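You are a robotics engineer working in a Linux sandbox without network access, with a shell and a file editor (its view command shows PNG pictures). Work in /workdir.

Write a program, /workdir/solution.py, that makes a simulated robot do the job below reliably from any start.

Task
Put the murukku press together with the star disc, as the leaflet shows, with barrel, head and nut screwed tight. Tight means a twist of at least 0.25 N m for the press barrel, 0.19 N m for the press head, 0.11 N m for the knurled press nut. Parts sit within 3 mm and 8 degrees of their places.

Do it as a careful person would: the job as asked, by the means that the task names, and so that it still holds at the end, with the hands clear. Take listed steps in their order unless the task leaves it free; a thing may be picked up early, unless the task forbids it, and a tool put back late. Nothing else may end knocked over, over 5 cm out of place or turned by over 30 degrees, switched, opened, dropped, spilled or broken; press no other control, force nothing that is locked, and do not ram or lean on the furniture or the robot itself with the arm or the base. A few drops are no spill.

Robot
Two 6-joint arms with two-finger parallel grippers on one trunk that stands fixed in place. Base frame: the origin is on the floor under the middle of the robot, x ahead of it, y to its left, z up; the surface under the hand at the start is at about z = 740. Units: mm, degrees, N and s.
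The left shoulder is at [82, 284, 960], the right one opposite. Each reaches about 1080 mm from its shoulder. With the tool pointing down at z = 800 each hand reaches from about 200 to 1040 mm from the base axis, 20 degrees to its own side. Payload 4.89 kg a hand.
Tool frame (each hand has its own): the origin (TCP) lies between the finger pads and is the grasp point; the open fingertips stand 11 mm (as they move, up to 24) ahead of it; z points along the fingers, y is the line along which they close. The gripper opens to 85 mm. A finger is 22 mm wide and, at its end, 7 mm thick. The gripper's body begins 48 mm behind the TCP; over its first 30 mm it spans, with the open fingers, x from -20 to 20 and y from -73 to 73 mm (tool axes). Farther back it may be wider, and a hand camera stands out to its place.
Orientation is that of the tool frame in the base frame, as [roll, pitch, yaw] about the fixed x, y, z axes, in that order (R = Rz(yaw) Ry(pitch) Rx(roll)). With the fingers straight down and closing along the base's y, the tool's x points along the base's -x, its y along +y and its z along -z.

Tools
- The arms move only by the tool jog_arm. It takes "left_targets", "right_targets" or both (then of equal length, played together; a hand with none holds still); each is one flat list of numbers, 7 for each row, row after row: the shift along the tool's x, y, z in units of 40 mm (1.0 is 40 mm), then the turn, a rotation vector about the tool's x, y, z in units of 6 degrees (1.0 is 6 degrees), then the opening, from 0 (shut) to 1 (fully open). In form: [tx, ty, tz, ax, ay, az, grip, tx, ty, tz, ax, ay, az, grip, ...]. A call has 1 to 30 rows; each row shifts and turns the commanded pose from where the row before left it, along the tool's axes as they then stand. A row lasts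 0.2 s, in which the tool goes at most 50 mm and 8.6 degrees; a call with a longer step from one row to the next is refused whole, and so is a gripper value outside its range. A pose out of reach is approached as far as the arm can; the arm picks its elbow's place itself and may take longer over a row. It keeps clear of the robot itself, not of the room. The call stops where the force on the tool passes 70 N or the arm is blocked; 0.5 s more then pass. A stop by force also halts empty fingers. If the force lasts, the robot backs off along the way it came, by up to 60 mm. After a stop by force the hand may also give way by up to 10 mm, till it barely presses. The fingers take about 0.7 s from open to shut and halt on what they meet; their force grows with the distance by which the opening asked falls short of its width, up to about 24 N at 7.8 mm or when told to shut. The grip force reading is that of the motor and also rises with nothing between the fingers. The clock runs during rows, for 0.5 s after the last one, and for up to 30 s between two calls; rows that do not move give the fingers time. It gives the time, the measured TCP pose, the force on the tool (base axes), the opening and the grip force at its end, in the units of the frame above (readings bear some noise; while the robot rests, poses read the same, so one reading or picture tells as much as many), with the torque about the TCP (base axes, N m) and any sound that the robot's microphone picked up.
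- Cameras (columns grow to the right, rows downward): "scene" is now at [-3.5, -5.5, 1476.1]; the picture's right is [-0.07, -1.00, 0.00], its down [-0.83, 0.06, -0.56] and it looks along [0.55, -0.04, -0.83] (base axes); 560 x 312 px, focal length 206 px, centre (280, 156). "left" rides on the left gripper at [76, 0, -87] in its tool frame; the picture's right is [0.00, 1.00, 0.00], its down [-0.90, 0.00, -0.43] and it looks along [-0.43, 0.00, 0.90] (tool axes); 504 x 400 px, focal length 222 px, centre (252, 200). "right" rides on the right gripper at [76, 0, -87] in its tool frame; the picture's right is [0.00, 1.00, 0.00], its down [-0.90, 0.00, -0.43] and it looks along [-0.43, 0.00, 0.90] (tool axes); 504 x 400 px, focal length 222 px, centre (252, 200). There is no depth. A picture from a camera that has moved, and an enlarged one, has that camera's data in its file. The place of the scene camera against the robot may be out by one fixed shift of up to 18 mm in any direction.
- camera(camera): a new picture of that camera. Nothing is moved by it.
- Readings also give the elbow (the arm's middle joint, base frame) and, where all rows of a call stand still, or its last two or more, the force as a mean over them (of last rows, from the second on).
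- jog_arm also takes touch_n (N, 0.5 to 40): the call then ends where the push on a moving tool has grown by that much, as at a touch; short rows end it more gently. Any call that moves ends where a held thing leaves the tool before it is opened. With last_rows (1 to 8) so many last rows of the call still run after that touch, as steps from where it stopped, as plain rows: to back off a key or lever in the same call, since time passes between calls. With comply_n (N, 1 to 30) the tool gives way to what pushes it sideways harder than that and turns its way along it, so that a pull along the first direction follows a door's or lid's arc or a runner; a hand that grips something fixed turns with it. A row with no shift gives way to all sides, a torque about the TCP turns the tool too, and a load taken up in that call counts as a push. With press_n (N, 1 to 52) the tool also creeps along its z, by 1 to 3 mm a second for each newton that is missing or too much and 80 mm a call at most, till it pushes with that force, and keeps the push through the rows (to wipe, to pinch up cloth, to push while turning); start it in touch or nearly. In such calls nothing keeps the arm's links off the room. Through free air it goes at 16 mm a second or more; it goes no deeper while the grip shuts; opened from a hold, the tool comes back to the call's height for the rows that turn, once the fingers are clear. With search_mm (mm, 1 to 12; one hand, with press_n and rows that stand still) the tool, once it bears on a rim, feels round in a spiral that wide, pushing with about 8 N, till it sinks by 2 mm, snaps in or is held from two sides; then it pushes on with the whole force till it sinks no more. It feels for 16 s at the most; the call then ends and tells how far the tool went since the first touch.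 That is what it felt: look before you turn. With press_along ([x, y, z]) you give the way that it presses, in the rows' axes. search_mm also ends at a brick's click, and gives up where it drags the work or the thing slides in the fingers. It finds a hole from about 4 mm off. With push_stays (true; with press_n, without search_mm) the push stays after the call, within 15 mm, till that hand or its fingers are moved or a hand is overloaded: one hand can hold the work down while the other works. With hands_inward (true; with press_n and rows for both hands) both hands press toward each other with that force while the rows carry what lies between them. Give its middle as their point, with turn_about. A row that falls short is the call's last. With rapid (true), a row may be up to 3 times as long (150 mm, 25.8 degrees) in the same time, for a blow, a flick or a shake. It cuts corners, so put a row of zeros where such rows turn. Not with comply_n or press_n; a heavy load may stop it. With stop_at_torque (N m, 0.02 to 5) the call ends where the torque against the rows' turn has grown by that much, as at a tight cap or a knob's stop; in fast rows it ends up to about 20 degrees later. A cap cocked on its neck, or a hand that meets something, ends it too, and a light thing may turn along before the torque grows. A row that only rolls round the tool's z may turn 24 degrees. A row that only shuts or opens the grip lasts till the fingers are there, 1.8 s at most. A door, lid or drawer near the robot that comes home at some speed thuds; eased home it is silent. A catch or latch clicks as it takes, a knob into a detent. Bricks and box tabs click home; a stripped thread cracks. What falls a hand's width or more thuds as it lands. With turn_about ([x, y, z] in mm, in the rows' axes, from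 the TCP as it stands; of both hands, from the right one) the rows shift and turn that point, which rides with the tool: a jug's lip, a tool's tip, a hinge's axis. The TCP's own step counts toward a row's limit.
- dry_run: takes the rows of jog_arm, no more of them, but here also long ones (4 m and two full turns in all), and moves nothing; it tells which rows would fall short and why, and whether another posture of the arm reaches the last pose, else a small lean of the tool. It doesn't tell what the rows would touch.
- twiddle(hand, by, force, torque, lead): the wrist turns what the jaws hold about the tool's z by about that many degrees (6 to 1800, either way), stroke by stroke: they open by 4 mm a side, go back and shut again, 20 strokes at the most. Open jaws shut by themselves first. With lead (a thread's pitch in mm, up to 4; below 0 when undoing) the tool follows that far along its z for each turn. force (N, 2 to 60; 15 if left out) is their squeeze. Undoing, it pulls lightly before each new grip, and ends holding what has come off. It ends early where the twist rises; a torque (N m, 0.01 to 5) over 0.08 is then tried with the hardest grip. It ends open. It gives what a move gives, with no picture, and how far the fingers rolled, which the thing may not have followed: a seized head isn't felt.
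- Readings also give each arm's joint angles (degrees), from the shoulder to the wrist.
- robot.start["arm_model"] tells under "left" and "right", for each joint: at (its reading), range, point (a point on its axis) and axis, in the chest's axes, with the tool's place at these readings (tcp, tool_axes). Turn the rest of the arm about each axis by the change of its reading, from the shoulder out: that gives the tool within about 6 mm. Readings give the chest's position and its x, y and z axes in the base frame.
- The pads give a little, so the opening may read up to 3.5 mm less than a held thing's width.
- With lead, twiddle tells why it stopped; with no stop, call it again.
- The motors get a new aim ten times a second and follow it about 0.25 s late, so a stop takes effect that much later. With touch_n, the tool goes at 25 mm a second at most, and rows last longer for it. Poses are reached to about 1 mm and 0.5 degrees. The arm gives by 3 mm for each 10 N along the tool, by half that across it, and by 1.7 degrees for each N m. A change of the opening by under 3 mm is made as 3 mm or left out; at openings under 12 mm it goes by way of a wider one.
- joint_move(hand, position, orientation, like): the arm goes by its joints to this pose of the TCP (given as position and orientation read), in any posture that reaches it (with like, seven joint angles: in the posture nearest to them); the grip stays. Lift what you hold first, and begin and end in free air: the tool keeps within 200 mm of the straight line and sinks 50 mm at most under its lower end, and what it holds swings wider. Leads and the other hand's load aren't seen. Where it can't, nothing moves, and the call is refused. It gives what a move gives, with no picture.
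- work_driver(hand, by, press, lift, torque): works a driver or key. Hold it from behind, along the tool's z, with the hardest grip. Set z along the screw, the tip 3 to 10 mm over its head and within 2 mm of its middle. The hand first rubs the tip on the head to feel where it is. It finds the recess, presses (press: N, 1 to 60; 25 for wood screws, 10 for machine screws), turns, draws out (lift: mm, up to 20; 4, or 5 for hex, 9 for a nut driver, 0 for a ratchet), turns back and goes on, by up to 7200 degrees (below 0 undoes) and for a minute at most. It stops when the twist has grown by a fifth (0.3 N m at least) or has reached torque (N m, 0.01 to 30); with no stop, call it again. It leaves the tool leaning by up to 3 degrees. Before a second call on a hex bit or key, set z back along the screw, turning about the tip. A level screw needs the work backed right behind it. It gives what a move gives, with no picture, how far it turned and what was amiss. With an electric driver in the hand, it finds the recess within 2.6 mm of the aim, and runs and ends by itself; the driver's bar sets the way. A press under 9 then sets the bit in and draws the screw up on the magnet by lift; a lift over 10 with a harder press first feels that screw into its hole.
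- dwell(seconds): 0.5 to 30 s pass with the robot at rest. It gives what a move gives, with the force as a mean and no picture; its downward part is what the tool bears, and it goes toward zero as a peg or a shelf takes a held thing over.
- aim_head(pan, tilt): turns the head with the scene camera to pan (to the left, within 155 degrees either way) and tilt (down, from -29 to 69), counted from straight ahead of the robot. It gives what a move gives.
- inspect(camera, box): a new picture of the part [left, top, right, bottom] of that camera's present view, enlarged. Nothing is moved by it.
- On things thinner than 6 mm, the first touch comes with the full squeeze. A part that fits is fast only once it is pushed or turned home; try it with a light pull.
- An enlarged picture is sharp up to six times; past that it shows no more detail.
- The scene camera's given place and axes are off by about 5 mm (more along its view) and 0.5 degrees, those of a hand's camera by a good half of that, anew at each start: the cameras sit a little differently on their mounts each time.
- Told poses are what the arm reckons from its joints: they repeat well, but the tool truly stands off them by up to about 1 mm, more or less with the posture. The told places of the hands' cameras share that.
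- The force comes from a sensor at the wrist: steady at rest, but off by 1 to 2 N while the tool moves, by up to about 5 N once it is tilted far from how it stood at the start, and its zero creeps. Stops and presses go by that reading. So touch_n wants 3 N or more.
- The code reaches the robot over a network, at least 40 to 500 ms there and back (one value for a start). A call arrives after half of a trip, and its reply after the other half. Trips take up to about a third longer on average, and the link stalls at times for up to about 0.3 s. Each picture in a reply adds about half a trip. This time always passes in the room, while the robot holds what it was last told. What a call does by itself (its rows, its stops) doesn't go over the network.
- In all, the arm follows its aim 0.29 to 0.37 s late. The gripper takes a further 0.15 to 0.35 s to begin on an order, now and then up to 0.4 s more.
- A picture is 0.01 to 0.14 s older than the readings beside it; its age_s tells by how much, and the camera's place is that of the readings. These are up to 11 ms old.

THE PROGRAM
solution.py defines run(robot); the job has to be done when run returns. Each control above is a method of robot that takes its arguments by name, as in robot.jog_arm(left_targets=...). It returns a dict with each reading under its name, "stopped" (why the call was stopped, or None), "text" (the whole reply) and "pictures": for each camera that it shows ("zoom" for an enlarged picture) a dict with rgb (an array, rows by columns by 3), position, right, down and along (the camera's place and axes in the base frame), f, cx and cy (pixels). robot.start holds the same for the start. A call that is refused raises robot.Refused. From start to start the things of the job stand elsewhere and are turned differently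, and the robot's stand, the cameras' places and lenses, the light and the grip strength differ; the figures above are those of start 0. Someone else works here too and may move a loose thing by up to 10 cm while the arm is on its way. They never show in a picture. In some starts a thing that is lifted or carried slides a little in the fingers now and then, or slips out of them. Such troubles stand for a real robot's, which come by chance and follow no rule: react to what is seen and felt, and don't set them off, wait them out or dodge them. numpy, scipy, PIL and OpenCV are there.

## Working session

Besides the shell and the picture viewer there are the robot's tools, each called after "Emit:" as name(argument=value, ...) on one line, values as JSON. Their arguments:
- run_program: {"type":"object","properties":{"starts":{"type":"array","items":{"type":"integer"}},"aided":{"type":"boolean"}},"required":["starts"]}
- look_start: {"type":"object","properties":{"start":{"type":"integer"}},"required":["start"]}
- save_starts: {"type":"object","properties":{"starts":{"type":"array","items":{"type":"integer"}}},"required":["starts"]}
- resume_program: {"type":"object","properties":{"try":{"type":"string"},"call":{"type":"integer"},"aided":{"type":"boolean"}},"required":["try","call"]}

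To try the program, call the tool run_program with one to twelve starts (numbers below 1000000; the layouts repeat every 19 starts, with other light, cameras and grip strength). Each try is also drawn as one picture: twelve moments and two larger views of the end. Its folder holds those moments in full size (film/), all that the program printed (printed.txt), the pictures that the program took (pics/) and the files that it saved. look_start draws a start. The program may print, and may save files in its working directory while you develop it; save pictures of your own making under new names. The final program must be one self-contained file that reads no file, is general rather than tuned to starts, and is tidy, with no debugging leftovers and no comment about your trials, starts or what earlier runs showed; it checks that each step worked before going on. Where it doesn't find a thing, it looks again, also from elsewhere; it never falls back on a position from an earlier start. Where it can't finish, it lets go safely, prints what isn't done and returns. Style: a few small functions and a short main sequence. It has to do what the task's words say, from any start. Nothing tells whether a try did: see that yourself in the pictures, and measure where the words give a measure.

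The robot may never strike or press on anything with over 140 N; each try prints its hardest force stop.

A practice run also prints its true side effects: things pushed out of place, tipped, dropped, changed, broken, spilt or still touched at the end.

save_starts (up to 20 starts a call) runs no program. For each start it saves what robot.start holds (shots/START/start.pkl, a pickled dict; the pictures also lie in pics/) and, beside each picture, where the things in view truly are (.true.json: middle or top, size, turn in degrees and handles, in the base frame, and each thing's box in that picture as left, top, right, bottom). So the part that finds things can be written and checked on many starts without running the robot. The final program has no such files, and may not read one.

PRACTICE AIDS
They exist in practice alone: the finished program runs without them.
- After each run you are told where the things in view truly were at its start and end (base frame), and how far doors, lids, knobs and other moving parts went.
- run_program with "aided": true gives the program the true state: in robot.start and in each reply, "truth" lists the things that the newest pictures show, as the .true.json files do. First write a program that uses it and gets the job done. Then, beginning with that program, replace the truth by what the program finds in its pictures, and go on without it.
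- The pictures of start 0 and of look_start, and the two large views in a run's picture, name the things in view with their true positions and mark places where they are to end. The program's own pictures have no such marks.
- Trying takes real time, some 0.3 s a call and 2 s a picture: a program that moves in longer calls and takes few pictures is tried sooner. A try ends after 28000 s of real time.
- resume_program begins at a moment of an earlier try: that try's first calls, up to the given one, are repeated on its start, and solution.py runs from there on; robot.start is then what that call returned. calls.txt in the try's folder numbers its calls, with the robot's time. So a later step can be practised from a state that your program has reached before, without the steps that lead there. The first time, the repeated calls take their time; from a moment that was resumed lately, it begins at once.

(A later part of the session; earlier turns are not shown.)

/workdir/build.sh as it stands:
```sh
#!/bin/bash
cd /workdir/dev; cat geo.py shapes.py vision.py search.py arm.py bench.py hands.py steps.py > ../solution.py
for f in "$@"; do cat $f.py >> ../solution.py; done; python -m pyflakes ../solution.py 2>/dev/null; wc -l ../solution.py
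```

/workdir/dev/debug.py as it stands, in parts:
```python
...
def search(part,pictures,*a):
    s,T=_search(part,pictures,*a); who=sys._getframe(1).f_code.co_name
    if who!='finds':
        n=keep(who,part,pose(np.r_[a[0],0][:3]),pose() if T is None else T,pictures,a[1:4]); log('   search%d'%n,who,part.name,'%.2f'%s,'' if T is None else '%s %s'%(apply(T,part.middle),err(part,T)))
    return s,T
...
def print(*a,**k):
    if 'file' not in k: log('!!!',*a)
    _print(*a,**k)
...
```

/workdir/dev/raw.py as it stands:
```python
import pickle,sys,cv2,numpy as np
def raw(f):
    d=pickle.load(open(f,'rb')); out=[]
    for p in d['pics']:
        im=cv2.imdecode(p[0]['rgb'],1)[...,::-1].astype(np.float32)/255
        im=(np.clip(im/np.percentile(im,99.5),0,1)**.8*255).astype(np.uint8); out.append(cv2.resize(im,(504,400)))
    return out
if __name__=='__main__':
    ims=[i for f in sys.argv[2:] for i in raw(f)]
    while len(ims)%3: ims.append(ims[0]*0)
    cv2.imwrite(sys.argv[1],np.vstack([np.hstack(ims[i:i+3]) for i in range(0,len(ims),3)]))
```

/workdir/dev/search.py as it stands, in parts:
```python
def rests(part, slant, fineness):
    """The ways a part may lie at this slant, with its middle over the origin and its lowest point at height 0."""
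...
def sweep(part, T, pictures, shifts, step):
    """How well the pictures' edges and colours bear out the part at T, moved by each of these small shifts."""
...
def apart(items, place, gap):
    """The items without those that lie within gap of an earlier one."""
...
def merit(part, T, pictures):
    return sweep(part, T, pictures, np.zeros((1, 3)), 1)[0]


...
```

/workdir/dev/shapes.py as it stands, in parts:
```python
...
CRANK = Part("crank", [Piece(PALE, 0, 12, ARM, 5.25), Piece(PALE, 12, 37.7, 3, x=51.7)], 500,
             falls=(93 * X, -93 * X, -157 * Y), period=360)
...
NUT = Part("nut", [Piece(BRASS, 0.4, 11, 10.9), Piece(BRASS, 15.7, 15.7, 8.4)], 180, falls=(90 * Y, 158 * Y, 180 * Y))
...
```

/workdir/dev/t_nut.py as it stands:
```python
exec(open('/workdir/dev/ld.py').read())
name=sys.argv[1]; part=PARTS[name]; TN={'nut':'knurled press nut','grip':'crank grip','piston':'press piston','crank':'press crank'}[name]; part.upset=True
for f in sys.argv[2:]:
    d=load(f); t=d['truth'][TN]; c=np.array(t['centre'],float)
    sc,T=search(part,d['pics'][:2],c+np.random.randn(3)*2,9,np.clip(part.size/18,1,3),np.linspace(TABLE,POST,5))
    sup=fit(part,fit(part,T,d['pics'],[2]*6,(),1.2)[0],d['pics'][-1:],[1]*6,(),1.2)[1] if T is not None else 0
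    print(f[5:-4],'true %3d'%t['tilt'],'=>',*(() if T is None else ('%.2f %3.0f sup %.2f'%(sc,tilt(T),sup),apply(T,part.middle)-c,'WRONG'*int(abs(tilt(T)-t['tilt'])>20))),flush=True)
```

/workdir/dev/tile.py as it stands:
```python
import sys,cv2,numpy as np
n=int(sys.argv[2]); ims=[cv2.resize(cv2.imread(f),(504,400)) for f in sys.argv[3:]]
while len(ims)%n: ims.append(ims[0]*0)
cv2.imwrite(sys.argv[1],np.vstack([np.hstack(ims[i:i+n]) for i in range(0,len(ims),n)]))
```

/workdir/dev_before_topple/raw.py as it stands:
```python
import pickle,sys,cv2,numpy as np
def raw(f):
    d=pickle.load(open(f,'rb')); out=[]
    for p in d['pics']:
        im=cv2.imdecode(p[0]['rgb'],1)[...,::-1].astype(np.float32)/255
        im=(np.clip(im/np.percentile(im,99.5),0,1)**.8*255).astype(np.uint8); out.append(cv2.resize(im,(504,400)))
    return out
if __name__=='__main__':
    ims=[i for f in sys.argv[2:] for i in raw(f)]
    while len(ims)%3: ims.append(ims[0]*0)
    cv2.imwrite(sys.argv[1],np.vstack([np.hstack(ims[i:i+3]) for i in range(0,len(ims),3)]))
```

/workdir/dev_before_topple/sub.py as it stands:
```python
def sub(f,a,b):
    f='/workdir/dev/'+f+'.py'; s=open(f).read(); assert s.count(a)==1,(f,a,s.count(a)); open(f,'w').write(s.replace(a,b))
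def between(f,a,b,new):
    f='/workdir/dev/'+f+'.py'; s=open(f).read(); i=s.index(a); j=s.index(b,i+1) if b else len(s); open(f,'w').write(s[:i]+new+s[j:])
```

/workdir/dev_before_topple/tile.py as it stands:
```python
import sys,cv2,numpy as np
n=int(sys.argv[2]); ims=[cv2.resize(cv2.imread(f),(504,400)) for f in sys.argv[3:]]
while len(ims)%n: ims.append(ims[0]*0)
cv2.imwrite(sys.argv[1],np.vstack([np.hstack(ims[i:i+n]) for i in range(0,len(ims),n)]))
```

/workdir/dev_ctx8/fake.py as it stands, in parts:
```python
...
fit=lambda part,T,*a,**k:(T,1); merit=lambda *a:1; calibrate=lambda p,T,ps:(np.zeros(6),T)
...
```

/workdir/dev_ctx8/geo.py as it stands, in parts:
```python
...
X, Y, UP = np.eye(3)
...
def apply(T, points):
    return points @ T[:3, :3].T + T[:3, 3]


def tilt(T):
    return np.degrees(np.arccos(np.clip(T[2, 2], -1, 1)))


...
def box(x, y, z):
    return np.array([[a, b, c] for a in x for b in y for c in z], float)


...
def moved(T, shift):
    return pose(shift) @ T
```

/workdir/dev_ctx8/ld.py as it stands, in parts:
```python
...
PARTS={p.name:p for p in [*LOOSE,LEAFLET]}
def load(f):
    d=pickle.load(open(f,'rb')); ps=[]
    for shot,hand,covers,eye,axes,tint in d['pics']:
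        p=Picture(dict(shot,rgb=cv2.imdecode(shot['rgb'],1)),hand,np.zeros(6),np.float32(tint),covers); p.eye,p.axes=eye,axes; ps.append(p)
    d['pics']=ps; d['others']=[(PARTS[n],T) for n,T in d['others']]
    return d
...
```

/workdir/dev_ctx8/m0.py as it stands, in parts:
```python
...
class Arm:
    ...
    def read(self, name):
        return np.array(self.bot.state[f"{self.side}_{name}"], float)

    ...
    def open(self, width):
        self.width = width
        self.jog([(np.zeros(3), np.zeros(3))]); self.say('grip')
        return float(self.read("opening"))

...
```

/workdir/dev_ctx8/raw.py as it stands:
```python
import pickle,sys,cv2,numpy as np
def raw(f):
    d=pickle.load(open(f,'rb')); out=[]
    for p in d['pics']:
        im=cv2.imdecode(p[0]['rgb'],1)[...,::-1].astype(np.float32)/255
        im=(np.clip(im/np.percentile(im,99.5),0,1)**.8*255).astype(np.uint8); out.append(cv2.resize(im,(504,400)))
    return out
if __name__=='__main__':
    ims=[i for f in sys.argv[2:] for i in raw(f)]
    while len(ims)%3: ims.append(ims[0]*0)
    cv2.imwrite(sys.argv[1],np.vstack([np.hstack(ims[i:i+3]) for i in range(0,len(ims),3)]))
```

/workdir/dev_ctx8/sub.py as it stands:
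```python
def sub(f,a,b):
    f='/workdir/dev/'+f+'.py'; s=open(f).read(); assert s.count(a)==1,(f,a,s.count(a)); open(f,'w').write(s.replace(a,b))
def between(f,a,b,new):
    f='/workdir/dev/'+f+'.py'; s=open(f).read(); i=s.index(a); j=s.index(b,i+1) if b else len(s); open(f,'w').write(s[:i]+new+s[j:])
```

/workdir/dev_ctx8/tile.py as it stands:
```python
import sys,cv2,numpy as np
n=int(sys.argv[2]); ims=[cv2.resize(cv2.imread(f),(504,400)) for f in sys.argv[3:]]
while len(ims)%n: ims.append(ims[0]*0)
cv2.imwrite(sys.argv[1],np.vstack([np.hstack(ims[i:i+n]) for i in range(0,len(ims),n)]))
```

Emit:
resume_program(try="047_start40", call=452, aided=true)

```text
start 40: the program ran to its end; ended at 1546 s after 529 calls; force stops 0; side effects: none; picture: runs/056_start40/film.png
truly, at the start (base frame, mm): press ring middle [678.0, 42.0, 749.0], turned -92.0 degrees; star disc middle [590.0, 293.0, 758.0], turned 89.0 degrees; press piston middle [832.0, 175.0, 761.0], turned 91.0 degrees; press crank middle [712.0, -311.0, 767.0], turned 124.0 degrees; press washer middle [679.0, 241.0, 757.0], turned 89.0 degrees; crank grip middle [529.0, -321.0, 762.0], turned -76.0 degrees; press barrel middle [769.0, 300.0, 772.0], turned -34.0 degrees; press head middle [687.0, 341.0, 765.0], turned -41.0 degrees; knurled press nut middle [625.0, -342.0, 757.0], turned 163.0 degrees; sieve disc middle [588.0, 203.0, 758.0], turned 89.0 degrees; press disc board middle [675.0, 291.0, 748.0], turned -91.0 degrees; ribbon disc middle [593.0, 383.0, 758.0], turned 89.0 degrees; press crank board middle [673.0, -319.0, 744.0], turned -106.0 degrees; murukku press leaflet middle [968.0, 188.0, 873.0], turned -90.0 degrees
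truly, at the end (base frame, mm): press ring middle [721.0, 46.0, 749.0], turned 21.0 degrees; press crank middle [723.0, 22.0, 909.0], turned -85.0 degrees; press washer middle [722.0, 46.0, 903.0], turned -128.0 degrees; crank grip middle [725.0, -6.0, 916.0], turned -74.0 degrees; press barrel middle [721.0, 46.0, 791.0], turned -80.0 degrees; press head middle [721.0, 46.0, 869.0], turned 103.0 degrees; knurled press nut middle [721.0, 46.0, 914.0], turned 85.0 degrees; ribbon disc middle [593.0, 383.0, 758.0], turned 89.0 degrees; sieve disc middle [588.0, 203.0, 758.0], turned 89.0 degrees; press crank board middle [673.0, -319.0, 744.0], turned -106.0 degrees; press disc board middle [675.0, 291.0, 748.0], turned -91.0 degrees
fit_part (crank): the crank has been moved
fit_part (crank): the crank slipped out of the fingers
fit_part (crank): the crank slipped out of the fingers
fit_part (nut): toppled
fit_part (nut): the right hand has no room
Done.
```

Emit:
resume_program(try="053_start53", call=1084, aided=true)

```text
start 53: the program ran to its end; ended at 1585 s after 203 calls; force stops 0; side effects: none; picture: runs/057_start53/film.png
truly, at the start (base frame, mm): press ring middle [658.0, -21.0, 749.0], turned 148.0 degrees; star disc middle [538.0, 237.0, 758.0], turned 91.0 degrees; press piston middle [682.0, 131.0, 763.0], turned 161.0 degrees; press crank middle [594.0, -311.0, 767.0], turned -23.0 degrees; press washer middle [629.0, 189.0, 757.0], turned 91.0 degrees; crank grip middle [487.0, -322.0, 762.0], turned 148.0 degrees; press barrel middle [702.0, 235.0, 772.0], turned -87.0 degrees; press head middle [683.0, 318.0, 765.0], turned -54.0 degrees; knurled press nut middle [688.0, -282.0, 757.0], turned 51.0 degrees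; ribbon disc middle [536.0, 327.0, 758.0], turned 91.0 degrees; press disc board middle [623.0, 239.0, 748.0], turned -89.0 degrees; press crank board middle [597.0, -323.0, 744.0], turned -101.0 degrees; sieve disc middle [540.0, 147.0, 758.0], turned 91.0 degrees; murukku press leaflet middle [934.0, 204.0, 873.0], turned -78.0 degrees; towel middle [898.0, -214.0, 763.0], its own corners [[957.0, -232.0, 741.0], [928.0, -309.0, 741.0], [928.0, -298.0, 750.0], [932.0, -98.0, 741.0]], 23% lying open
truly, at the end (base frame, mm): press ring middle [670.0, -14.0, 749.0], turned -135.0 degrees; star disc middle [670.0, -14.0, 745.0], turned 161.0 degrees; press piston middle [670.0, -15.0, 761.0], turned -90.0 degrees; press crank middle [676.0, -37.0, 909.0], turned -77.0 degrees; press washer middle [670.0, -13.0, 903.0], turned 166.0 degrees; crank grip middle [682.0, -65.0, 916.0], turned -132.0 degrees; press barrel middle [670.0, -14.0, 791.0], turned -121.0 degrees; press head middle [670.0, -14.0, 869.0], turned -93.0 degrees; knurled press nut middle [670.0, -14.0, 913.0], turned -68.0 degrees; ribbon disc middle [536.0, 327.0, 758.0], turned 91.0 degrees; press crank board middle [597.0, -323.0, 744.0], turned -101.0 degrees; press disc board middle [623.0, 239.0, 748.0], turned -89.0 degrees; sieve disc middle [540.0, 147.0, 758.0], turned 91.0 degrees; towel middle [898.0, -214.0, 763.0], its own corners [[957.0, -232.0, 741.0], [928.0, -309.0, 741.0], [928.0, -298.0, 750.0], [932.0, -98.0, 741.0]], 23% lying open
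fit_part (grip): the grip is not where it was seen
Done.
```

Emit:
resume_program(try="053_start54", call=728, aided=true)

```text
start 54: the program ran to its end; ended at 1492 s after 418 calls; force stops 0; side effects: none; picture: runs/058_start54/film.png
truly, at the start (base frame, mm): press ring middle [418.0, 50.0, 749.0], turned -80.0 degrees; star disc middle [345.0, 285.0, 758.0], turned 90.0 degrees; press piston middle [457.0, 139.0, 762.0], turned 167.0 degrees; press crank middle [492.0, -379.0, 764.0], turned 69.0 degrees; press washer middle [435.0, 235.0, 757.0], turned 90.0 degrees; crank grip middle [326.0, -315.0, 762.0], turned 149.0 degrees; press barrel middle [574.0, 282.0, 772.0], turned 84.0 degrees; press head middle [516.0, 361.0, 765.0], turned 24.0 degrees; knurled press nut middle [553.0, -252.0, 757.0], turned -3.0 degrees; murukku press leaflet middle [747.0, 214.0, 873.0], turned -90.0 degrees; towel middle [698.0, -164.0, 763.0], its own corners [[757.0, -182.0, 741.0], [728.0, -259.0, 741.0], [728.0, -248.0, 750.0], [732.0, -48.0, 741.0]], 23% lying open; press disc board middle [430.0, 285.0, 748.0], turned -90.0 degrees; press crank board middle [430.0, -289.0, 744.0], turned -98.0 degrees; ribbon disc middle [345.0, 375.0, 758.0], turned 90.0 degrees; sieve disc middle [345.0, 195.0, 758.0], turned 90.0 degrees
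truly, at the end (base frame, mm): press ring middle [481.0, 35.0, 749.0], turned -162.0 degrees; press piston middle [480.0, 34.0, 761.0], turned -162.0 degrees; press crank middle [484.0, 11.0, 909.0], turned -84.0 degrees; press washer middle [481.0, 35.0, 903.0], turned 146.0 degrees; crank grip middle [487.0, -16.0, 916.0], turned 143.0 degrees; press barrel middle [481.0, 35.0, 791.0], turned 87.0 degrees; press head middle [481.0, 35.0, 869.0], turned -72.0 degrees; knurled press nut middle [481.0, 35.0, 913.0], turned 177.0 degrees; press crank board middle [430.0, -289.0, 744.0], turned -98.0 degrees; press disc board middle [430.0, 285.0, 748.0], turned -90.0 degrees; ribbon disc middle [345.0, 375.0, 758.0], turned 90.0 degrees; sieve disc middle [345.0, 195.0, 758.0], turned 90.0 degrees; towel middle [698.0, -164.0, 763.0], its own corners [[757.0, -182.0, 741.0], [728.0, -259.0, 741.0], [728.0, -248.0, 750.0], [732.0, -48.0, 741.0]], 23% lying open; murukku press leaflet middle [747.0, 214.0, 873.0], turned -90.0 degrees
fit_part (crank): the right hand closed to 13 mm instead of 22 mm
fit_part (nut): the nut slipped out of the fingers
Done.
```

```bash
cd /workdir; awk '/EXPERIMENT nut/{p=1} /STEP 10/{p=0} p' runs/056_start40/log.txt | grep -v "update\|sight_p\|jog" | cut -c1-150 | head -70; echo; grep -B12 "slipped" runs/056_start40/log.txt | grep -v update | cut -c1-190 | head -40
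```

```text
[1016 #662] EXPERIMENT nut [90, 180]
[1022 #664]   pick right nut
[1027 #672]    search33 look nut 0.62 [ 624.6 -342.1  757.3] est-true [-0.4 -0.1  0.3] tilt 0.3/0
[1027 #676]    choose [ 610.9 -345.7  772.1] az -165 lean -40
[1035 #679]    fit34 pick nut sup 0.45 shift [ 0.1  0.3 -1.2] turn 0.2 est-true [-0.3  0.2 -0.9] tilt 0.2/0
[1035 #679]    fit35 pick nut sup 0.36 shift [ 0.   0.1 -0.1] turn 0.1 est-true [-0.3  0.3 -1. ] tilt 0.1/0
[1042 #682]      grip r [ 610.7 -345.5  773.3] op 22.1 f 36.2 F [-0.3 -1.7  3.6]
[1043 #687]    choose [ 626.3 -100.8  765.3] az 105 lean 50
[1043 #687]   set_down right
[1057 #691]      let go r [ 626.6 -101.6  765.1] op 34.6
[1059 #692] !!! fit_part (nut): toppled
[1069 #700]    search36 find_press press 0.24 [722.3  45.8 827.4] 
[1069 #700] EXPERIMENT nut [180]
[1074 #702]   pick right nut
[1081 #711]    search37 look nut 0.56 [622.2 -85.  751.7] est-true [ 0.2 -0.   0.7] tilt 85.8/90
[1081 #715]    choose [618.2 -68.1 767.2] az -77 lean 44
[1093 #718]    fit38 pick nut sup 0.30 shift [ 0.2  0.1 -0.7] turn 0.9 est-true [ 0.5  0.  -0. ] tilt 84.9/90
[1093 #718]    fit39 pick nut sup 0.28 shift [-0.   0.1 -0.2] turn 0.2 est-true [ 0.4  0.1 -0.2] tilt 84.7/90
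[1101 #721]      grip r [619.  -68.1 765. ] op 20.8 f 35.5 F [1.2 0.6 3.7]
[1102 #722] !!! fit_part (nut): the right hand has no room
[1104 #723]   set_down right
[1112 #727]    MOVED knurled press nut [624.0, -85.0, 751.0] -> [620.0, -86.0, 751.0] tilt 90
[1112 #727]      let go r [619.8 -68.1 764.7] op 33.3
[1126 #736]    search40 find_press press 0.28 [722.2  45.8 826.3] 
[1126 #736]   survey
[1167 #765]   pick right nut
[1173 #773]    search41 look nut 0.56 [619.8 -85.7 751.6] est-true [-0.2  0.3  0.6] tilt 85.7/90
[1173 #777]    choose [622.8 -99.  766.8] az 103 lean 46
[1186 #780]    fit42 pick nut sup 0.31 shift [ 0.4 -0.1 -1.2] turn 0.2 est-true [ 0.2  0.2 -0.6] tilt 85.5/90
[1186 #780]    fit43 pick nut sup 0.34 shift [-0.   0.  -0.3] turn 0.1 est-true [ 0.2  0.2 -0.9] tilt 85.6/90
[1194 #783]      grip r [623.3 -99.9 764.6] op 22.1 f 36.0 F [-0.2 -0.6 -0.9]
[1196 #788]    choose [643.4 -77.6 763.1] az -150 lean -40
[1196 #788]   set_down right
[1212 #792]      let go r [643.2 -77.4 765.4] op 33.9
[1214 #793]   pick right nut
[1222 #802]    search44 look nut 0.54 [654.3 -71.3 749.3] est-true [ 0.3 -0.3  0.3] tilt 0.5/0
[1222 #806]    choose [654.3 -71.3 769.7] az 180 lean 0
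[1231 #809]    fit45 pick nut sup 0.47 shift [ 0.1 -0.  -0.4] turn 0.4 est-true [ 0.4 -0.3 -0.2] tilt 0.4/0
[1231 #809]    fit46 pick nut sup 0.44 shift [ 0.  -0.  -0.2] turn 0.0 est-true [ 0.4 -0.3 -0.4] tilt 0.4/0
[1238 #812]      grip r [654.9 -71.3 769.2] op 22.1 f 35.9 F [-0.3 -0.7 -0.1]
[1239 #813]   insert right nut
[1239 #815]    choose [722.6  45.7 939.4] az 180 lean -0
[1255 #827]    height 170.4
[1257 #828]      let go r [722.   45.8 940. ] op 33.9
[1259 #829]   sits right nut
[1265 #838]    fit53 sits nut sup 0.45 shift [0.4 0.1 0.5] turn 0.1 est-true [-0.2 -0.4 -0.4] tilt 0.1/0
[1265 #838]   truth wa [  0.   -1.  163.3] t8 nu [  0.    0.  171.9] t0

[ 744 #467] !!! fit_part (crank): the crank has been moved
[ 755 #474]    search4 find_press press 0.38 [722.4  45.8 826.4] 
[ 755 #474]   pick right crank
[ 771 #490]    search5 look crank 0.67 [ 769.8 -330.4  745.5] est-true [  0.8   4.6 -21.5] tilt 162.5/0
[ 771 #494]    choose [ 775.5 -332.   768.8] az -140 lean 33
[ 780 #497]    fit6 pick crank sup 0.60 shift [ 1.3  0.1 -0.5] turn 4.0 est-true [  2.1   4.7 -22. ] tilt 161.6/0
[ 780 #497]    fit7 pick crank sup 0.39 shift [0.  0.2 0.5] turn 0.3 est-true [  2.1   4.9 -21.5] tilt 161.9/0
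[ 785 #499]      jog r pinch 3 [ 776.3 -331.3  772.4] F [ 1.4  1.2 -1.1] Tz 0.00 op 81.3 q7 -35 STOP row 7 (right hand): the force on the tool changed by as muc 
[ 788 #500]      grip r [ 777.3 -331.3  775. ] op 69.4 f 35.8 F [2.4 1.9 5.3]
[ 789 #501]      jog r pick [ 775.9 -332.3  799.3] F [ 1.7  1.8 -2. ] Tz 0.04 op 48.0 q7 -35 STOP row 3 (right hand): the held thing left the tool; the comma 
[ 789 #501] !!! fit_part (crank): the crank slipped out of the fingers
[ 799 #509]    search8 find_press press 0.41 [722.3  45.7 826.5] 
[ 799 #509]   survey
[ 860 #538]   pick right crank
[ 866 #546]    search9 look crank 0.63 [ 775.4 -359.1  745.3] est-true [  1.4   3.9 -21.7] tilt 163.1/0
[ 866 #550]    choose [ 781.2 -360.9  768.6] az -143 lean 34
[ 876 #553]    fit10 pick crank sup 0.59 shift [ 1.2  0.1 -0.8] turn 3.4 est-true [  2.6   4.  -22.4] tilt 162.2/0
[ 876 #553]    fit11 pick crank sup 0.39 shift [0.  0.1 0.6] turn 0.3 est-true [  2.7   4.1 -21.9] tilt 162.5/0
[ 881 #555]      jog r pinch 3 [ 781.5 -360.3  772.9] F [ 1.4  1.4 -1.5] Tz 0.06 op 80.3 q7 -34 STOP row 7 (right hand): the force on the tool changed by as muc 
[ 884 #556]      grip r [ 782.2 -360.7  775.1] op 69.4 f 35.1 F [3.2 1.7 4.4]
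[ 885 #557]      jog r pick [ 781.3 -360.8  801.9] F [ 2.2  1.  -1.6] Tz -0.05 op 9.3 q7 -34 STOP row 3 (right hand): the held thing left the tool; the comma 
[ 885 #557] !!! fit_part (crank): the crank slipped out of the fingers
```

```bash
cd /workdir && ls runs/057_start53/dbg | grep pkl | tr '\n' ' '; D=runs/057_start53/dbg; python dev/raw.py /tmp/a.png $(ls $D/*pick_grip.pkl | sed -n '1p;3p') $D/*sits_grip.pkl; python dev/raw.py /tmp/b.png runs/056_start40/dbg/*sits_grip.pkl; python -c "
import cv2,numpy as np
cv2.imwrite('/tmp/a.png',np.vstack([cv2.imread('/tmp/a.png'),cv2.imread('/tmp/b.png')]))"; grep -i "tilt" runs/057_start53/log.txt | grep grip | cut -c1-150 | tail -8
```

```text
001_sight_press_press.pkl 002_look_grip.pkl 003_look_grip.pkl 004_look_grip.pkl 005_find_press_press.pkl 006_sight_press_press.pkl 007_look_grip.pkl 008_pick_grip.pkl 009_pick_grip.pkl 010_sight_press_press.pkl 011_look_grip.pkl 012_pick_grip.pkl 013_pick_grip.pkl 014_sight_part_grip.pkl 015_sight_press_press.pkl 016_sight_part_grip.pkl 017_sight_press_press.pkl 018_sight_press_press.pkl 019_sight_press_press.pkl 020_sits_grip.pkl [1477 #1204]    fit8 pick grip sup 0.46 shift [ 0.2 -0.1 -0.4] turn 0.6 est-true [ 1.4 -0.   0.2] tilt 86.4/90
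[1477 #1204]    fit9 pick grip sup 0.43 shift [0.1 0.  0. ] turn 0.4 est-true [ 1.5 -0.   0.2] tilt 86.8/90
[1532 #1240]    search11 look grip 0.43 [ 603.4 -131.7  754.1] est-true [0.4 0.3 0.1] tilt 1.3/180
[1540 #1247]    fit12 pick grip sup 0.46 shift [-0.2 -0.2  0.1] turn 0.4 est-true [0.2 0.1 0.2] tilt 0.4/180
[1540 #1247]    fit13 pick grip sup 0.43 shift [-0.  -0.2  0.1] turn 0.0 est-true [ 0.1 -0.1  0.3] tilt 0.4/180
[1552 #1255]    fit14 sight_part grip sup 0.44 shift [-0.3  0.1 -0.2] turn 0.2 est-true [0.7 0.4 0.6] tilt 0.3/179
[1554 #1259]    fit16 sight_part grip sup 0.44 shift [ 0.5 -0.1  0.1] turn 0.2 est-true [ 0.9  0.2 -0. ] tilt 0.5/179
[1573 #1275]    fit20 sits grip sup 0.45 shift [-0.1 -0.4  0.9] turn 0.5 est-true [0.  0.3 1.1] tilt 0.5/180
```

View /tmp/a.png

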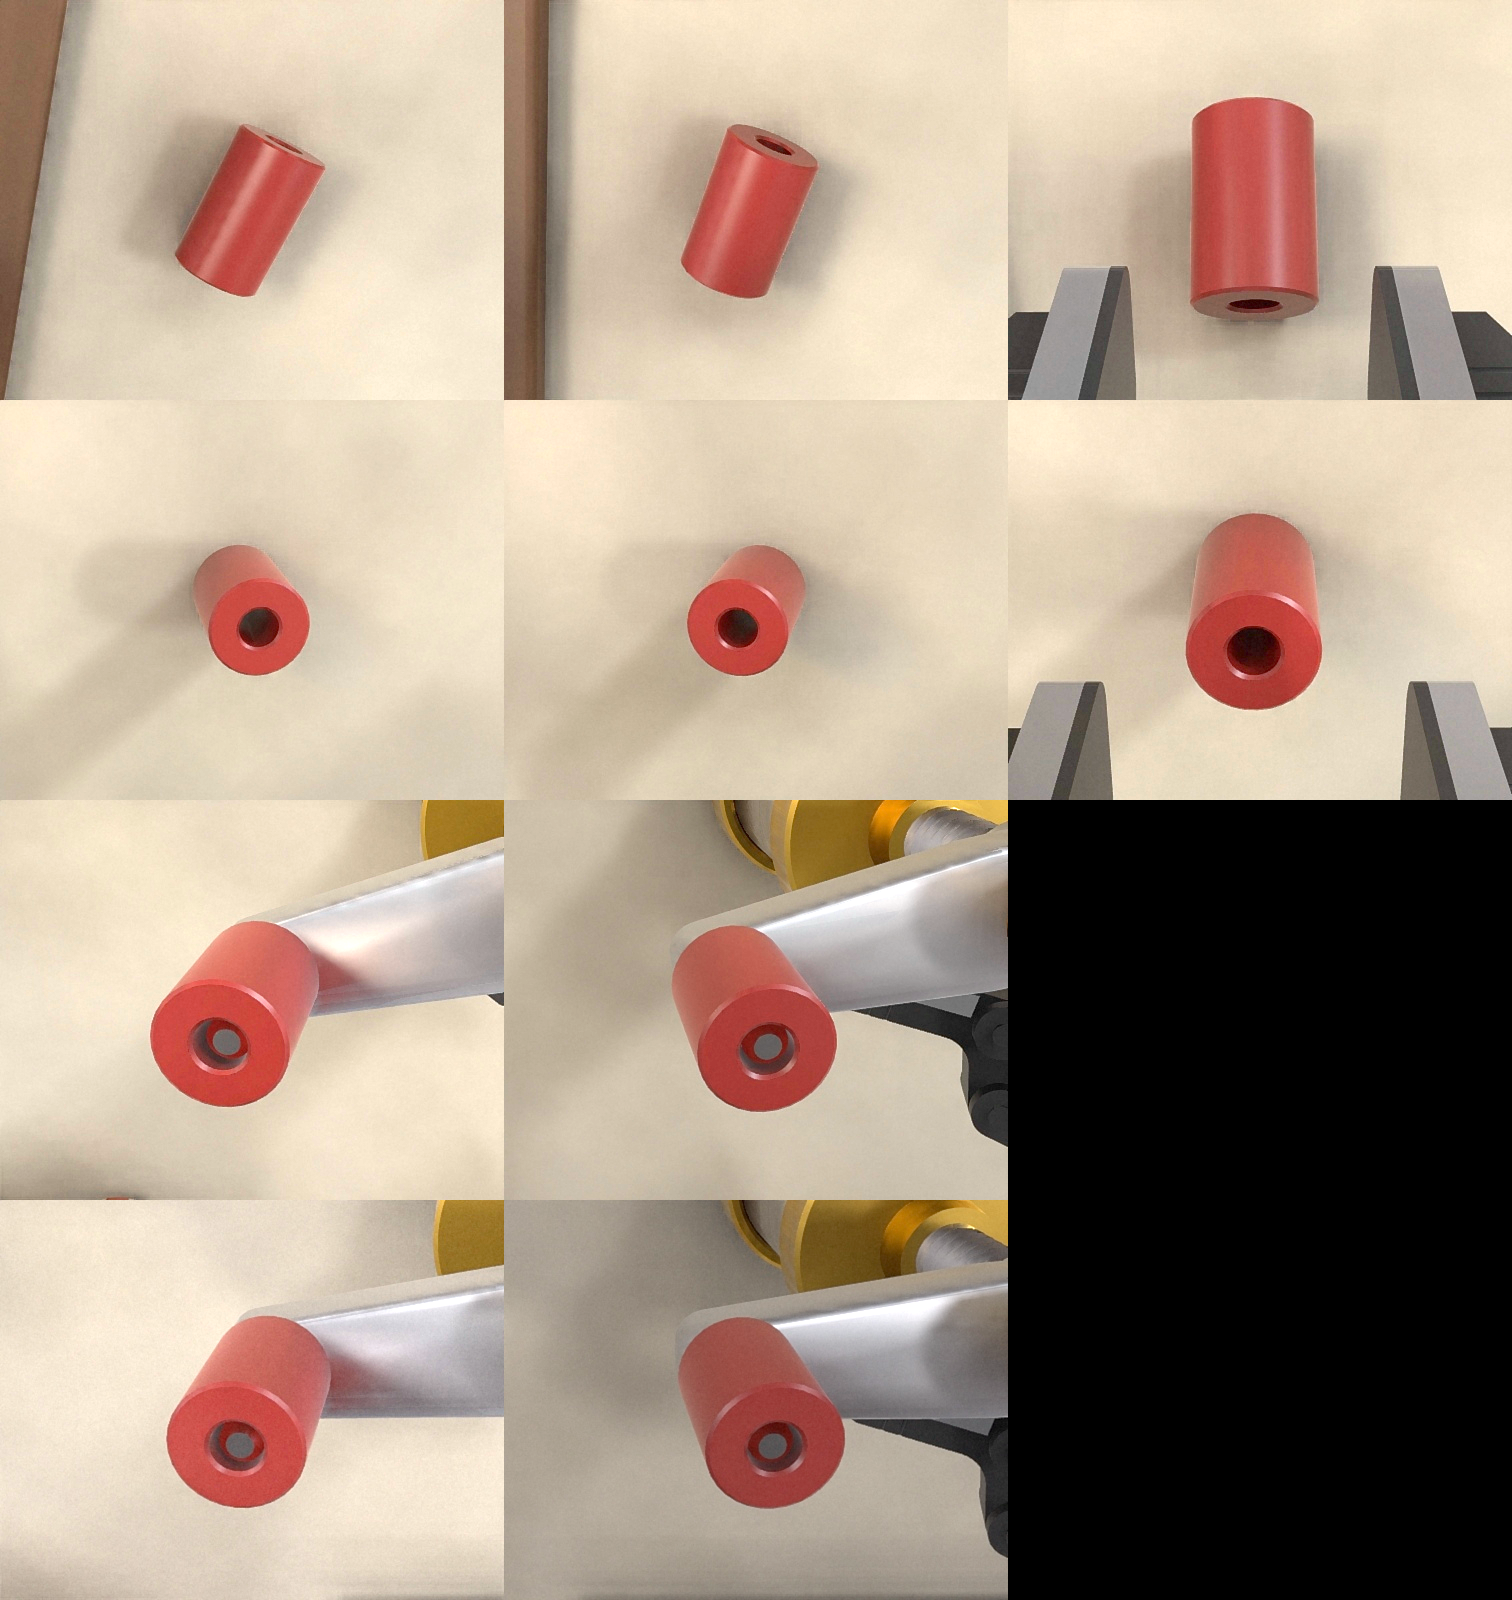

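```bash
cd /workdir && cat > /tmp/t.py <<'EOF'
exec(open('/workdir/dev/ld.py').read())
part=PARTS[sys.argv[1]]; S=part.slants+part.falls
for f in sys.argv[2:]:
    d=load(f); t=d['truth']['press '+part.name]; out=[]
    for s in S:
        part.slants=(s,); sc,T=search(part,d['pics'],d['T0'][:3,3],*d['args'])
        out.append('-' if T is None else '%.2f/%.0f@%.0f'%(sc,tilt(T),apply(T,part.points)[:,2].min()))
    print(f[5:-13],'true %3d'%t['tilt'],*out,flush=True)
EOF
python /tmp/t.py crank runs/05[68]_start*/dbg/*look_crank.pkl runs/053_start5[3459]/dbg/*look_crank.pkl; python dev/tile.py /tmp/a.png 2 runs/056_start40/dbg/00[59]_look_crank.jpg; grep -m3 update runs/056_start40/log.txt
```

```text
056_start40/dbg/001_l true   0 0.56/1@748 0.22/105@740 0.22/83@755 0.47/165@736
056_start40/dbg/005_l true   0 0.57/1@750 0.24/86@756 0.25/86@754 0.66/163@732
056_start40/dbg/009_l true   0 0.56/1@749 0.28/86@756 0.19/87@748 0.67/163@732
056_start40/dbg/013_l true   0 0.65/0@750 0.21/88@741 0.21/88@738 0.65/169@734
058_start54/dbg/001_l true  90 0.17/5@745 0.27/85@742 0.30/86@739 0.20/156@738
058_start54/dbg/005_l true  90 0.21/6@750 0.38/96@740 0.20/98@746 0.18/158@744
058_start54/dbg/008_l true   0 0.55/0@741 0.16/89@734 0.17/91@740 0.40/162@732
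053_start53/dbg/080_l true   0 0.57/3@748 0.20/92@738 0.26/92@738 0.52/167@734
053_start54/dbg/083_l true  10 0.54/9@741 0.21/88@742 0.22/90@738 0.50/163@733
053_start54/dbg/087_l true  90 0.17/5@739 0.41/97@739 0.24/98@739 0.17/156@739
053_start54/dbg/091_l true  90 0.19/4@745 0.30/87@741 0.33/90@741 0.17/155@742
053_start54/dbg/095_l true  90 0.16/4@745 0.34/90@742 0.27/96@742 0.15/159@737
053_start54/dbg/099_l true  90 0.17/5@743 0.41/96@739 0.32/85@739 0.20/154@739
053_start55/dbg/067_l true   0 0.60/1@740 0.14/91@739 0.19/87@734 0.42/159@734
053_start59/dbg/071_l true   0 0.54/2@748 0.24/87@754 0.23/82@756 0.44/162@741
[ 735 #460]    update sp:587,199 sp:591,382 cr:3 nu:7 gr:534,-318 wa:2 le:957,186
[ 762 #482]    update sp:587,199 sp:591,382 cr:2 nu:0 gr:534,-318 wa:2 le:957,186
[ 771 #490]    update sp:587,199 sp:591,382 cr:3 nu:0 gr:534,-318 wa:2 le:957,186
```

View /workdir/runs/056_start40/dbg/006_pick_crank.jpg

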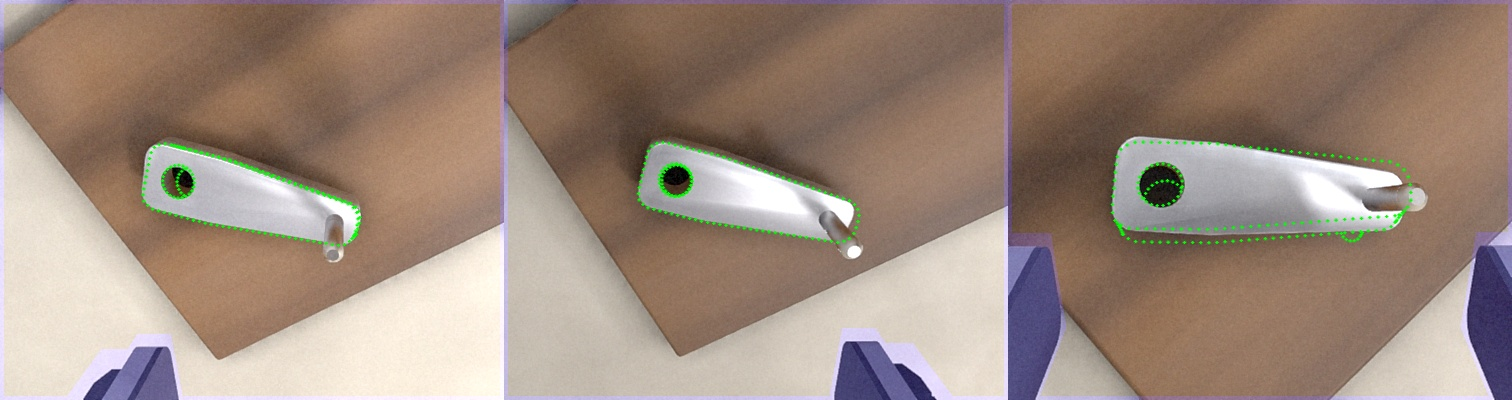

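```bash
cd /workdir && cat > /tmp/ed.py <<'EOF'
exec(open('dev/sub.py').read())
between('search','''def search(part''','''def apart(''','''def search(part, pictures, centre, half, step, floors, others=()):
    """The likeliest pose of a part that rests within half of centre, with its merit."""
    ticks, poses = np.arange(-half, half + 0.1, step), []
    shifts = box(ticks, ticks, floors) - UP * floors[0]
    for slant, sinking in [*product(part.slants, [9]), *product(part.falls * part.upset, [3])]:
        found = []
        for rest in rests(part, slant, step):
            T = moved(rest, [*centre[:2], floors[0]])
            scores = sweep(part, T, pictures, shifts, step)
            found.append((scores.max(), moved(T, shifts[scores.argmax()])))
        found = [T for score, T in sorted(found, key=lambda item: -item[0])[:25] if score > 0.08]
        for T in apart(found, lambda T: apply(T, part.size * (X if part is CRANK else UP)), 8)[:3 + 3 * part.upset]:
            T, _ = fit(part, T, pictures, [4, 4, 4, 5, 5, 5], others, 3)
            if floors[0] - sinking < apply(T, part.points)[:, 2].min() < floors[-1] + 9:
                poses.append(T)
    rate = nut_merit if part is NUT and part.upset else merit
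    return max([(0, None)] + [(rate(part, T, pictures), T) for T in poses], key=lambda item: item[0])


''')
EOF
python /tmp/ed.py; (python dev/t_nut.py piston runs/053_*/dbg/*look_piston.pkl runs/04[79]_*/dbg/*look_piston.pkl > /tmp/o1;  python dev/t_nut.py nut runs/05[68]_*/dbg/*look_nut.pkl runs/043_start35/dbg/*look_nut.pkl >> /tmp/o1 ) & python dev/t_nut.py crank runs/05[68]_*/dbg/*look_crank.pkl runs/04[37]_*/dbg/*look_crank.pkl > /tmp/o2; wait; wc -l /tmp/o1 /tmp/o2; grep -h "WRONG\|=>$" /tmp/o1 /tmp/o2; grep -B10 "closed to 13" runs/058_start54/log.txt | cut -c1-160; cat dev/fake.py | head -80
```

```text
  36 /tmp/o1
  21 /tmp/o2
  57 total
[ 923 #726]   pick right crank
[ 930 #735]    update sp:344,193 sp:344,372 cr:24 nu:2 gr:4 wa:5 le:723,215
[ 935 #743]    update sp:344,193 sp:344,372 cr:24 nu:2 gr:4 wa:5 le:723,215
[ 935 #743]    search1 look crank 0.18 [ 508.4 -137.4  760.2] est-true [12.4 10.6 10.2] tilt 1.9/90
[ 935 #747]    choose [ 524.6 -155.6  767.8] az -48 lean 0
[ 944 #750]    fit2 pick crank sup 0.30 shift [-0.2 -0.1  0.4] turn 0.9 est-true [12.2 10.5 10.6] tilt 0.8/90
[ 944 #750]    fit3 pick crank sup 0.26 shift [-0.  0.  0.] turn 0.3 est-true [12.2 10.5 10.6] tilt 0.9/90
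[ 948 #752]      jog r close_in 4 [ 524.9 -156.5  771.4] F [1.2 0.6 0.9] Tz 0.01 op 37.6 q7 -117 STOP row 6 (right hand): the force on the tool changed by as mu
[ 950 #753]    MOVED press crank [495.0, -149.0, 749.0] -> [500.0, -145.0, 749.0] tilt 99
[ 950 #753]      jog r g 3 [ 525.8 -156.2  774.1] F [2.3 0.7 4.2] Tz 0.02 op 12.8 q7 -117  
[ 950 #753] !!! fit_part (crank): the right hand closed to 13 mm instead of 22 mm
import pickle,sys,time,traceback
exec(open('/workdir/solution.py').read().split('# DEBUG')[0])
np.set_printoptions(precision=0,suppress=True,linewidth=200)
LAY=pickle.load(open('/workdir/dev/layouts.pkl','rb'))
NAMES={'press ring':RING,'star disc':DISC,'press barrel':BARREL,'press piston':PISTON,'press head':HEAD,'press crank':CRANK,'press washer':WASHER,'knurled press nut':NUT,'crank grip':GRIP,'ribbon disc':SPARES[0],'sieve disc':SPARES[1]}
def truth(k,rng=None):
    d=LAY[k]; s=np.array(d['star disc']['centre']); out={}
    for n,p in NAMES.items():
        t=d.get(n) or dict(centre=np.array(LAY[0][n]['centre'])-LAY[0]['star disc']['centre']+s,yaw=0,tilt=0)
        out[p]=pose(t['centre'],turn(UP,t['yaw'])@turn(Y,t['tilt']))@pose(-p.middle)
    t=d.get('murukku press leaflet') or dict(centre=s+[390,-80,115],yaw=-90)
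    c=np.array(t['centre'])+turn(UP,t['yaw']+90)@[-96.5+80,0,0]; out[LEAFLET]=pose(c,turn(UP,t['yaw']+90)@turn(Y,-59))
    if rng is not None:
        for p in (HEAD,BARREL,PISTON,CRANK,NUT,GRIP,RING):
            for _ in range(50):
                m=apply(out[p],p.middle); T=pose(m+[*rng.uniform(-70,70,2),0],turn(UP,rng.uniform(-90,90)))@pose(-m)@out[p]
                c=apply(T,p.cloud); o=np.vstack([apply(U,q.cloud) for q,U in out.items() if q is not p])
                if c[:,0].min()>s[0]-140 and np.linalg.norm(c[::3,None,:2]-o[None,::2,:2],axis=2).min()>15: out[p]=T; break
    return out
class Fake:
    class Refused(Exception): pass
    def __init__(s,k):
        s.start=pickle.load(open(f'/workdir/shots/{k}/start.pkl','rb')); s.t=0; s.calls=0; s.pics=0; s.want=0; s.notes=[]; s.sill=99; c=LAY[k]['star disc']['centre']; s.shift=np.array([LAY[k]['towel']['centre'][0]-748 if 'towel' in LAY[k] else round((c[0]-385)/50)*50,round((c[1]-287)/50)*50,0])
    def dwell(s,**k): return {}
    def dry_run(s,**k): s.calls+=1; return {'text':''}
    def jog_arm(s,left_targets=None,right_targets=None,**o):
        a=B.arms[left_targets is None]; rows=np.reshape(left_targets or right_targets,(-1,7)); T=a.pose; q=a.read('joint angles'); s.calls+=1; s.t+=.2*len(rows)+1
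        for i,r in enumerate(rows):
            pure=not r[:5].any()
            if np.linalg.norm(r[:3])*40>50 or np.linalg.norm(r[3:6])*6>(24 if pure else 8.6): raise s.Refused(str(r))
            T=T@pose(r[:3]*40,turn(r[3:6]*6))
            if pure: q[6]+=a.sense*r[5]*6
            elif i%5==4 or i==len(rows)-1:
                k=a.solve(T)
                if k is None: s.notes.append(f'{a.side[0]} unreachable {T[:3,3]}')
                else: q=k
            if abs(q[6])>175: s.notes.append('q7 limit')
            if a.side=='right' and T[1,3]<TR[DISC][1,3]-600:
                k=a.solve(T)
                if k is not None:
                    e,f,g=a.links(k)[0][3:6]; P=np.vstack([np.linspace(e,f,40),f+36*unit(f-g)])-s.shift
                    s.sill=min(s.sill,np.linalg.norm(np.maximum(np.maximum([167,-999,1087]-P,P-[413,-551,1150]),0),axis=1).min()-30,P[:,1].min()+610-30)
        w=rows[-1,6]*85
        return {a.side+'_position':T[:3,3],a.side+'_orientation':Rotation.from_matrix(T[:3,:3]).as_euler('xyz',True),a.side+'_joint angles':q,a.side+'_opening':w or s.want,'stopped':'torque' if 'stop_at_torque' in o else None}
class Pic: pass
def shoot(a,w): R.pics+=1; R.t+=.7
Arm.shoot=shoot; Arm.picture=lambda *a:Pic(); table_tint=lambda s:1
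g0=Arm.grip
def grip(a,w): R.want=w; g0(a,w)
Arm.grip=grip; Arm.twist=lambda a,p:.5*(B.worker.width==0)*(1 if a is B.worker else -1)
n0=insert
def insert(b,a,p):
    h,Q=n0(b,a,p)
    if p is BARREL: R.flips=getattr(R,'flips',0)+1; h=8.5 if R.flips==1 else 12
    return h,Q
fit=lambda part,T,*a,**k:(T,1); merit=lambda *a:1; calibrate=lambda p,T,ps:(np.zeros(6),T)
search=lambda part,*a:(1,pose(B.site) if part.name=='press' else B.places.get(part,TR[part]))
Bench.still_there=lambda *a:True
def update(b,m,views,least):
    if not least: b.places.update({p:T for p,T in TR.items() if p not in b.fitted})
Bench.update=update
i0=Bench.__init__
def init(b,r):
    global B; i0(b,r); B=b
Bench.__init__=init
c0=Bench.choose
def choose(b,arm,options,width,also=lambda T:[T],skip=()):
    r=c0(b,arm,options,width,also,skip); T=r[0]
    if skip or arm.part:
        gap=min(gaps(b.obstacles(arm,skip),hand_boxes(width),U).min() for U in also(T)); who=(arm.part or skip[0]).name[:2]+('H' if width==85 else '')
        lean=np.degrees(np.arccos(-T[2,2]*.99999))
        if gap<10 or V or lean>3 and who in('cr','nu','gr'): R.notes.append(f'{who}{"+" if arm.part else "-"} gap{gap:.0f} az{bearing(T[:3,0]):.0f} lean{lean*np.sign(T[2,0]):.0f} q7 {arm.solve(T)[6]:.0f}')
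    return r
Bench.choose=choose
V='v' in sys.argv
for k in eval(sys.argv[1]):
    R=Fake(k%19); TR=truth(k%19,np.random.default_rng(k) if k>18 else None); t0=time.time(); OUT=[]; print=lambda m:OUT.append(m)
    if "t" in sys.argv: Trouble.__init__=lambda s,m:traceback.print_stack(limit=5) or Exception.__init__(s,m)
    run(R); del print; print(k,OUT[0],len(OUT),'sill %.0f'%R.sill,'t=%.0f calls=%d pics=%d cpu=%.0f'%(R.t,R.calls,R.pics,time.time()-t0),'; '.join(R.notes[:24 if V else 6]),flush=True)
```

```bash
cd /workdir && ./build.sh debug && (timeout 550 python dev/fake.py "range(0,10)" > /tmp/f1 & timeout 550 python dev/fake.py "range(10,19)" > /tmp/f2; wait); cat /tmp/f1 /tmp/f2 | cut -c1-130; df -h /workdir | tail -1; free -m | head -2
```

```text
1421 ../solution.py
0 Done. 1 sill 13 t=977 calls=552 pics=196 cpu=38 riH- gap3 az-111 lean62 q7 58; cr- gap15 az-157 lean15 q7 -36; cr+ gap175 az105 
1 Done. 1 sill 39 t=976 calls=561 pics=196 cpu=42 riH- gap3 az-102 lean62 q7 87
2 Done. 1 sill 24 t=964 calls=548 pics=196 cpu=37 riH- gap3 az102 lean62 q7 83
3 Done. 1 sill 27 t=978 calls=558 pics=196 cpu=38 riH- gap3 az-129 lean62 q7 50
4 Done. 1 sill 44 t=970 calls=551 pics=196 cpu=38 riH- gap3 az-102 lean62 q7 72
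5 Done. 1 sill 17 t=956 calls=547 pics=196 cpu=41 riH- gap3 az102 lean62 q7 85
6 Done. 1 sill 16 t=984 calls=557 pics=196 cpu=41 riH- gap3 az-111 lean62 q7 68; cr- gap27 az-70 lean15 q7 -127; cr+ gap176 az105 
7 Done. 1 sill 21 t=987 calls=560 pics=196 cpu=42 riH- gap3 az-102 lean62 q7 86; cr- gap27 az-164 lean-15 q7 -48; cr+ gap124 az105
8 Done. 1 sill 12 t=979 calls=555 pics=196 cpu=42 riH- gap3 az-120 lean62 q7 47; gr- gap38 az165 lean15 q7 2; gr+ gap51 az165 lean
9 Done. 1 sill 31 t=975 calls=559 pics=196 cpu=42 riH- gap3 az-111 lean62 q7 89; cr- gap37 az55 lean-14 q7 122; cr+ gap106 az105 l
10 Done. 1 sill 16 t=966 calls=552 pics=196 cpu=42 riH- gap3 az-102 lean62 q7 73
11 Done. 1 sill 15 t=972 calls=551 pics=196 cpu=42 riH- gap3 az-93 lean62 q7 90; cr- gap40 az56 lean13 q7 129
12 Done. 1 sill 75 t=930 calls=529 pics=191 cpu=34 riH- gap3 az-111 lean62 q7 66
13 Done. 1 sill 54 t=977 calls=556 pics=196 cpu=41 riH- gap3 az-102 lean62 q7 92
14 Done. 1 sill 42 t=964 calls=550 pics=196 cpu=41 riH- gap3 az102 lean62 q7 82
15 Done. 1 sill 99 t=967 calls=553 pics=196 cpu=42 riH- gap3 az-120 lean62 q7 50
16 Done. 1 sill 23 t=966 calls=550 pics=196 cpu=41 riH- gap3 az102 lean62 q7 90; cr- gap38 az-111 lean10 q7 -79
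17 Done. 1 sill 22 t=970 calls=551 pics=196 cpu=42 ba- gap10 az-140 lean30 q7 31; riH- gap3 az-102 lean62 q7 82; cr- gap27 az-175 
18 Done. 1 sill 32 t=962 calls=547 pics=196 cpu=41 riH- gap3 az102 lean62 q7 91
/dev/vda        252G  3.8G   78G   5% /
               total        used        free      shared  buff/cache   available
Mem:            3984         349        3489          13         388        3635
```

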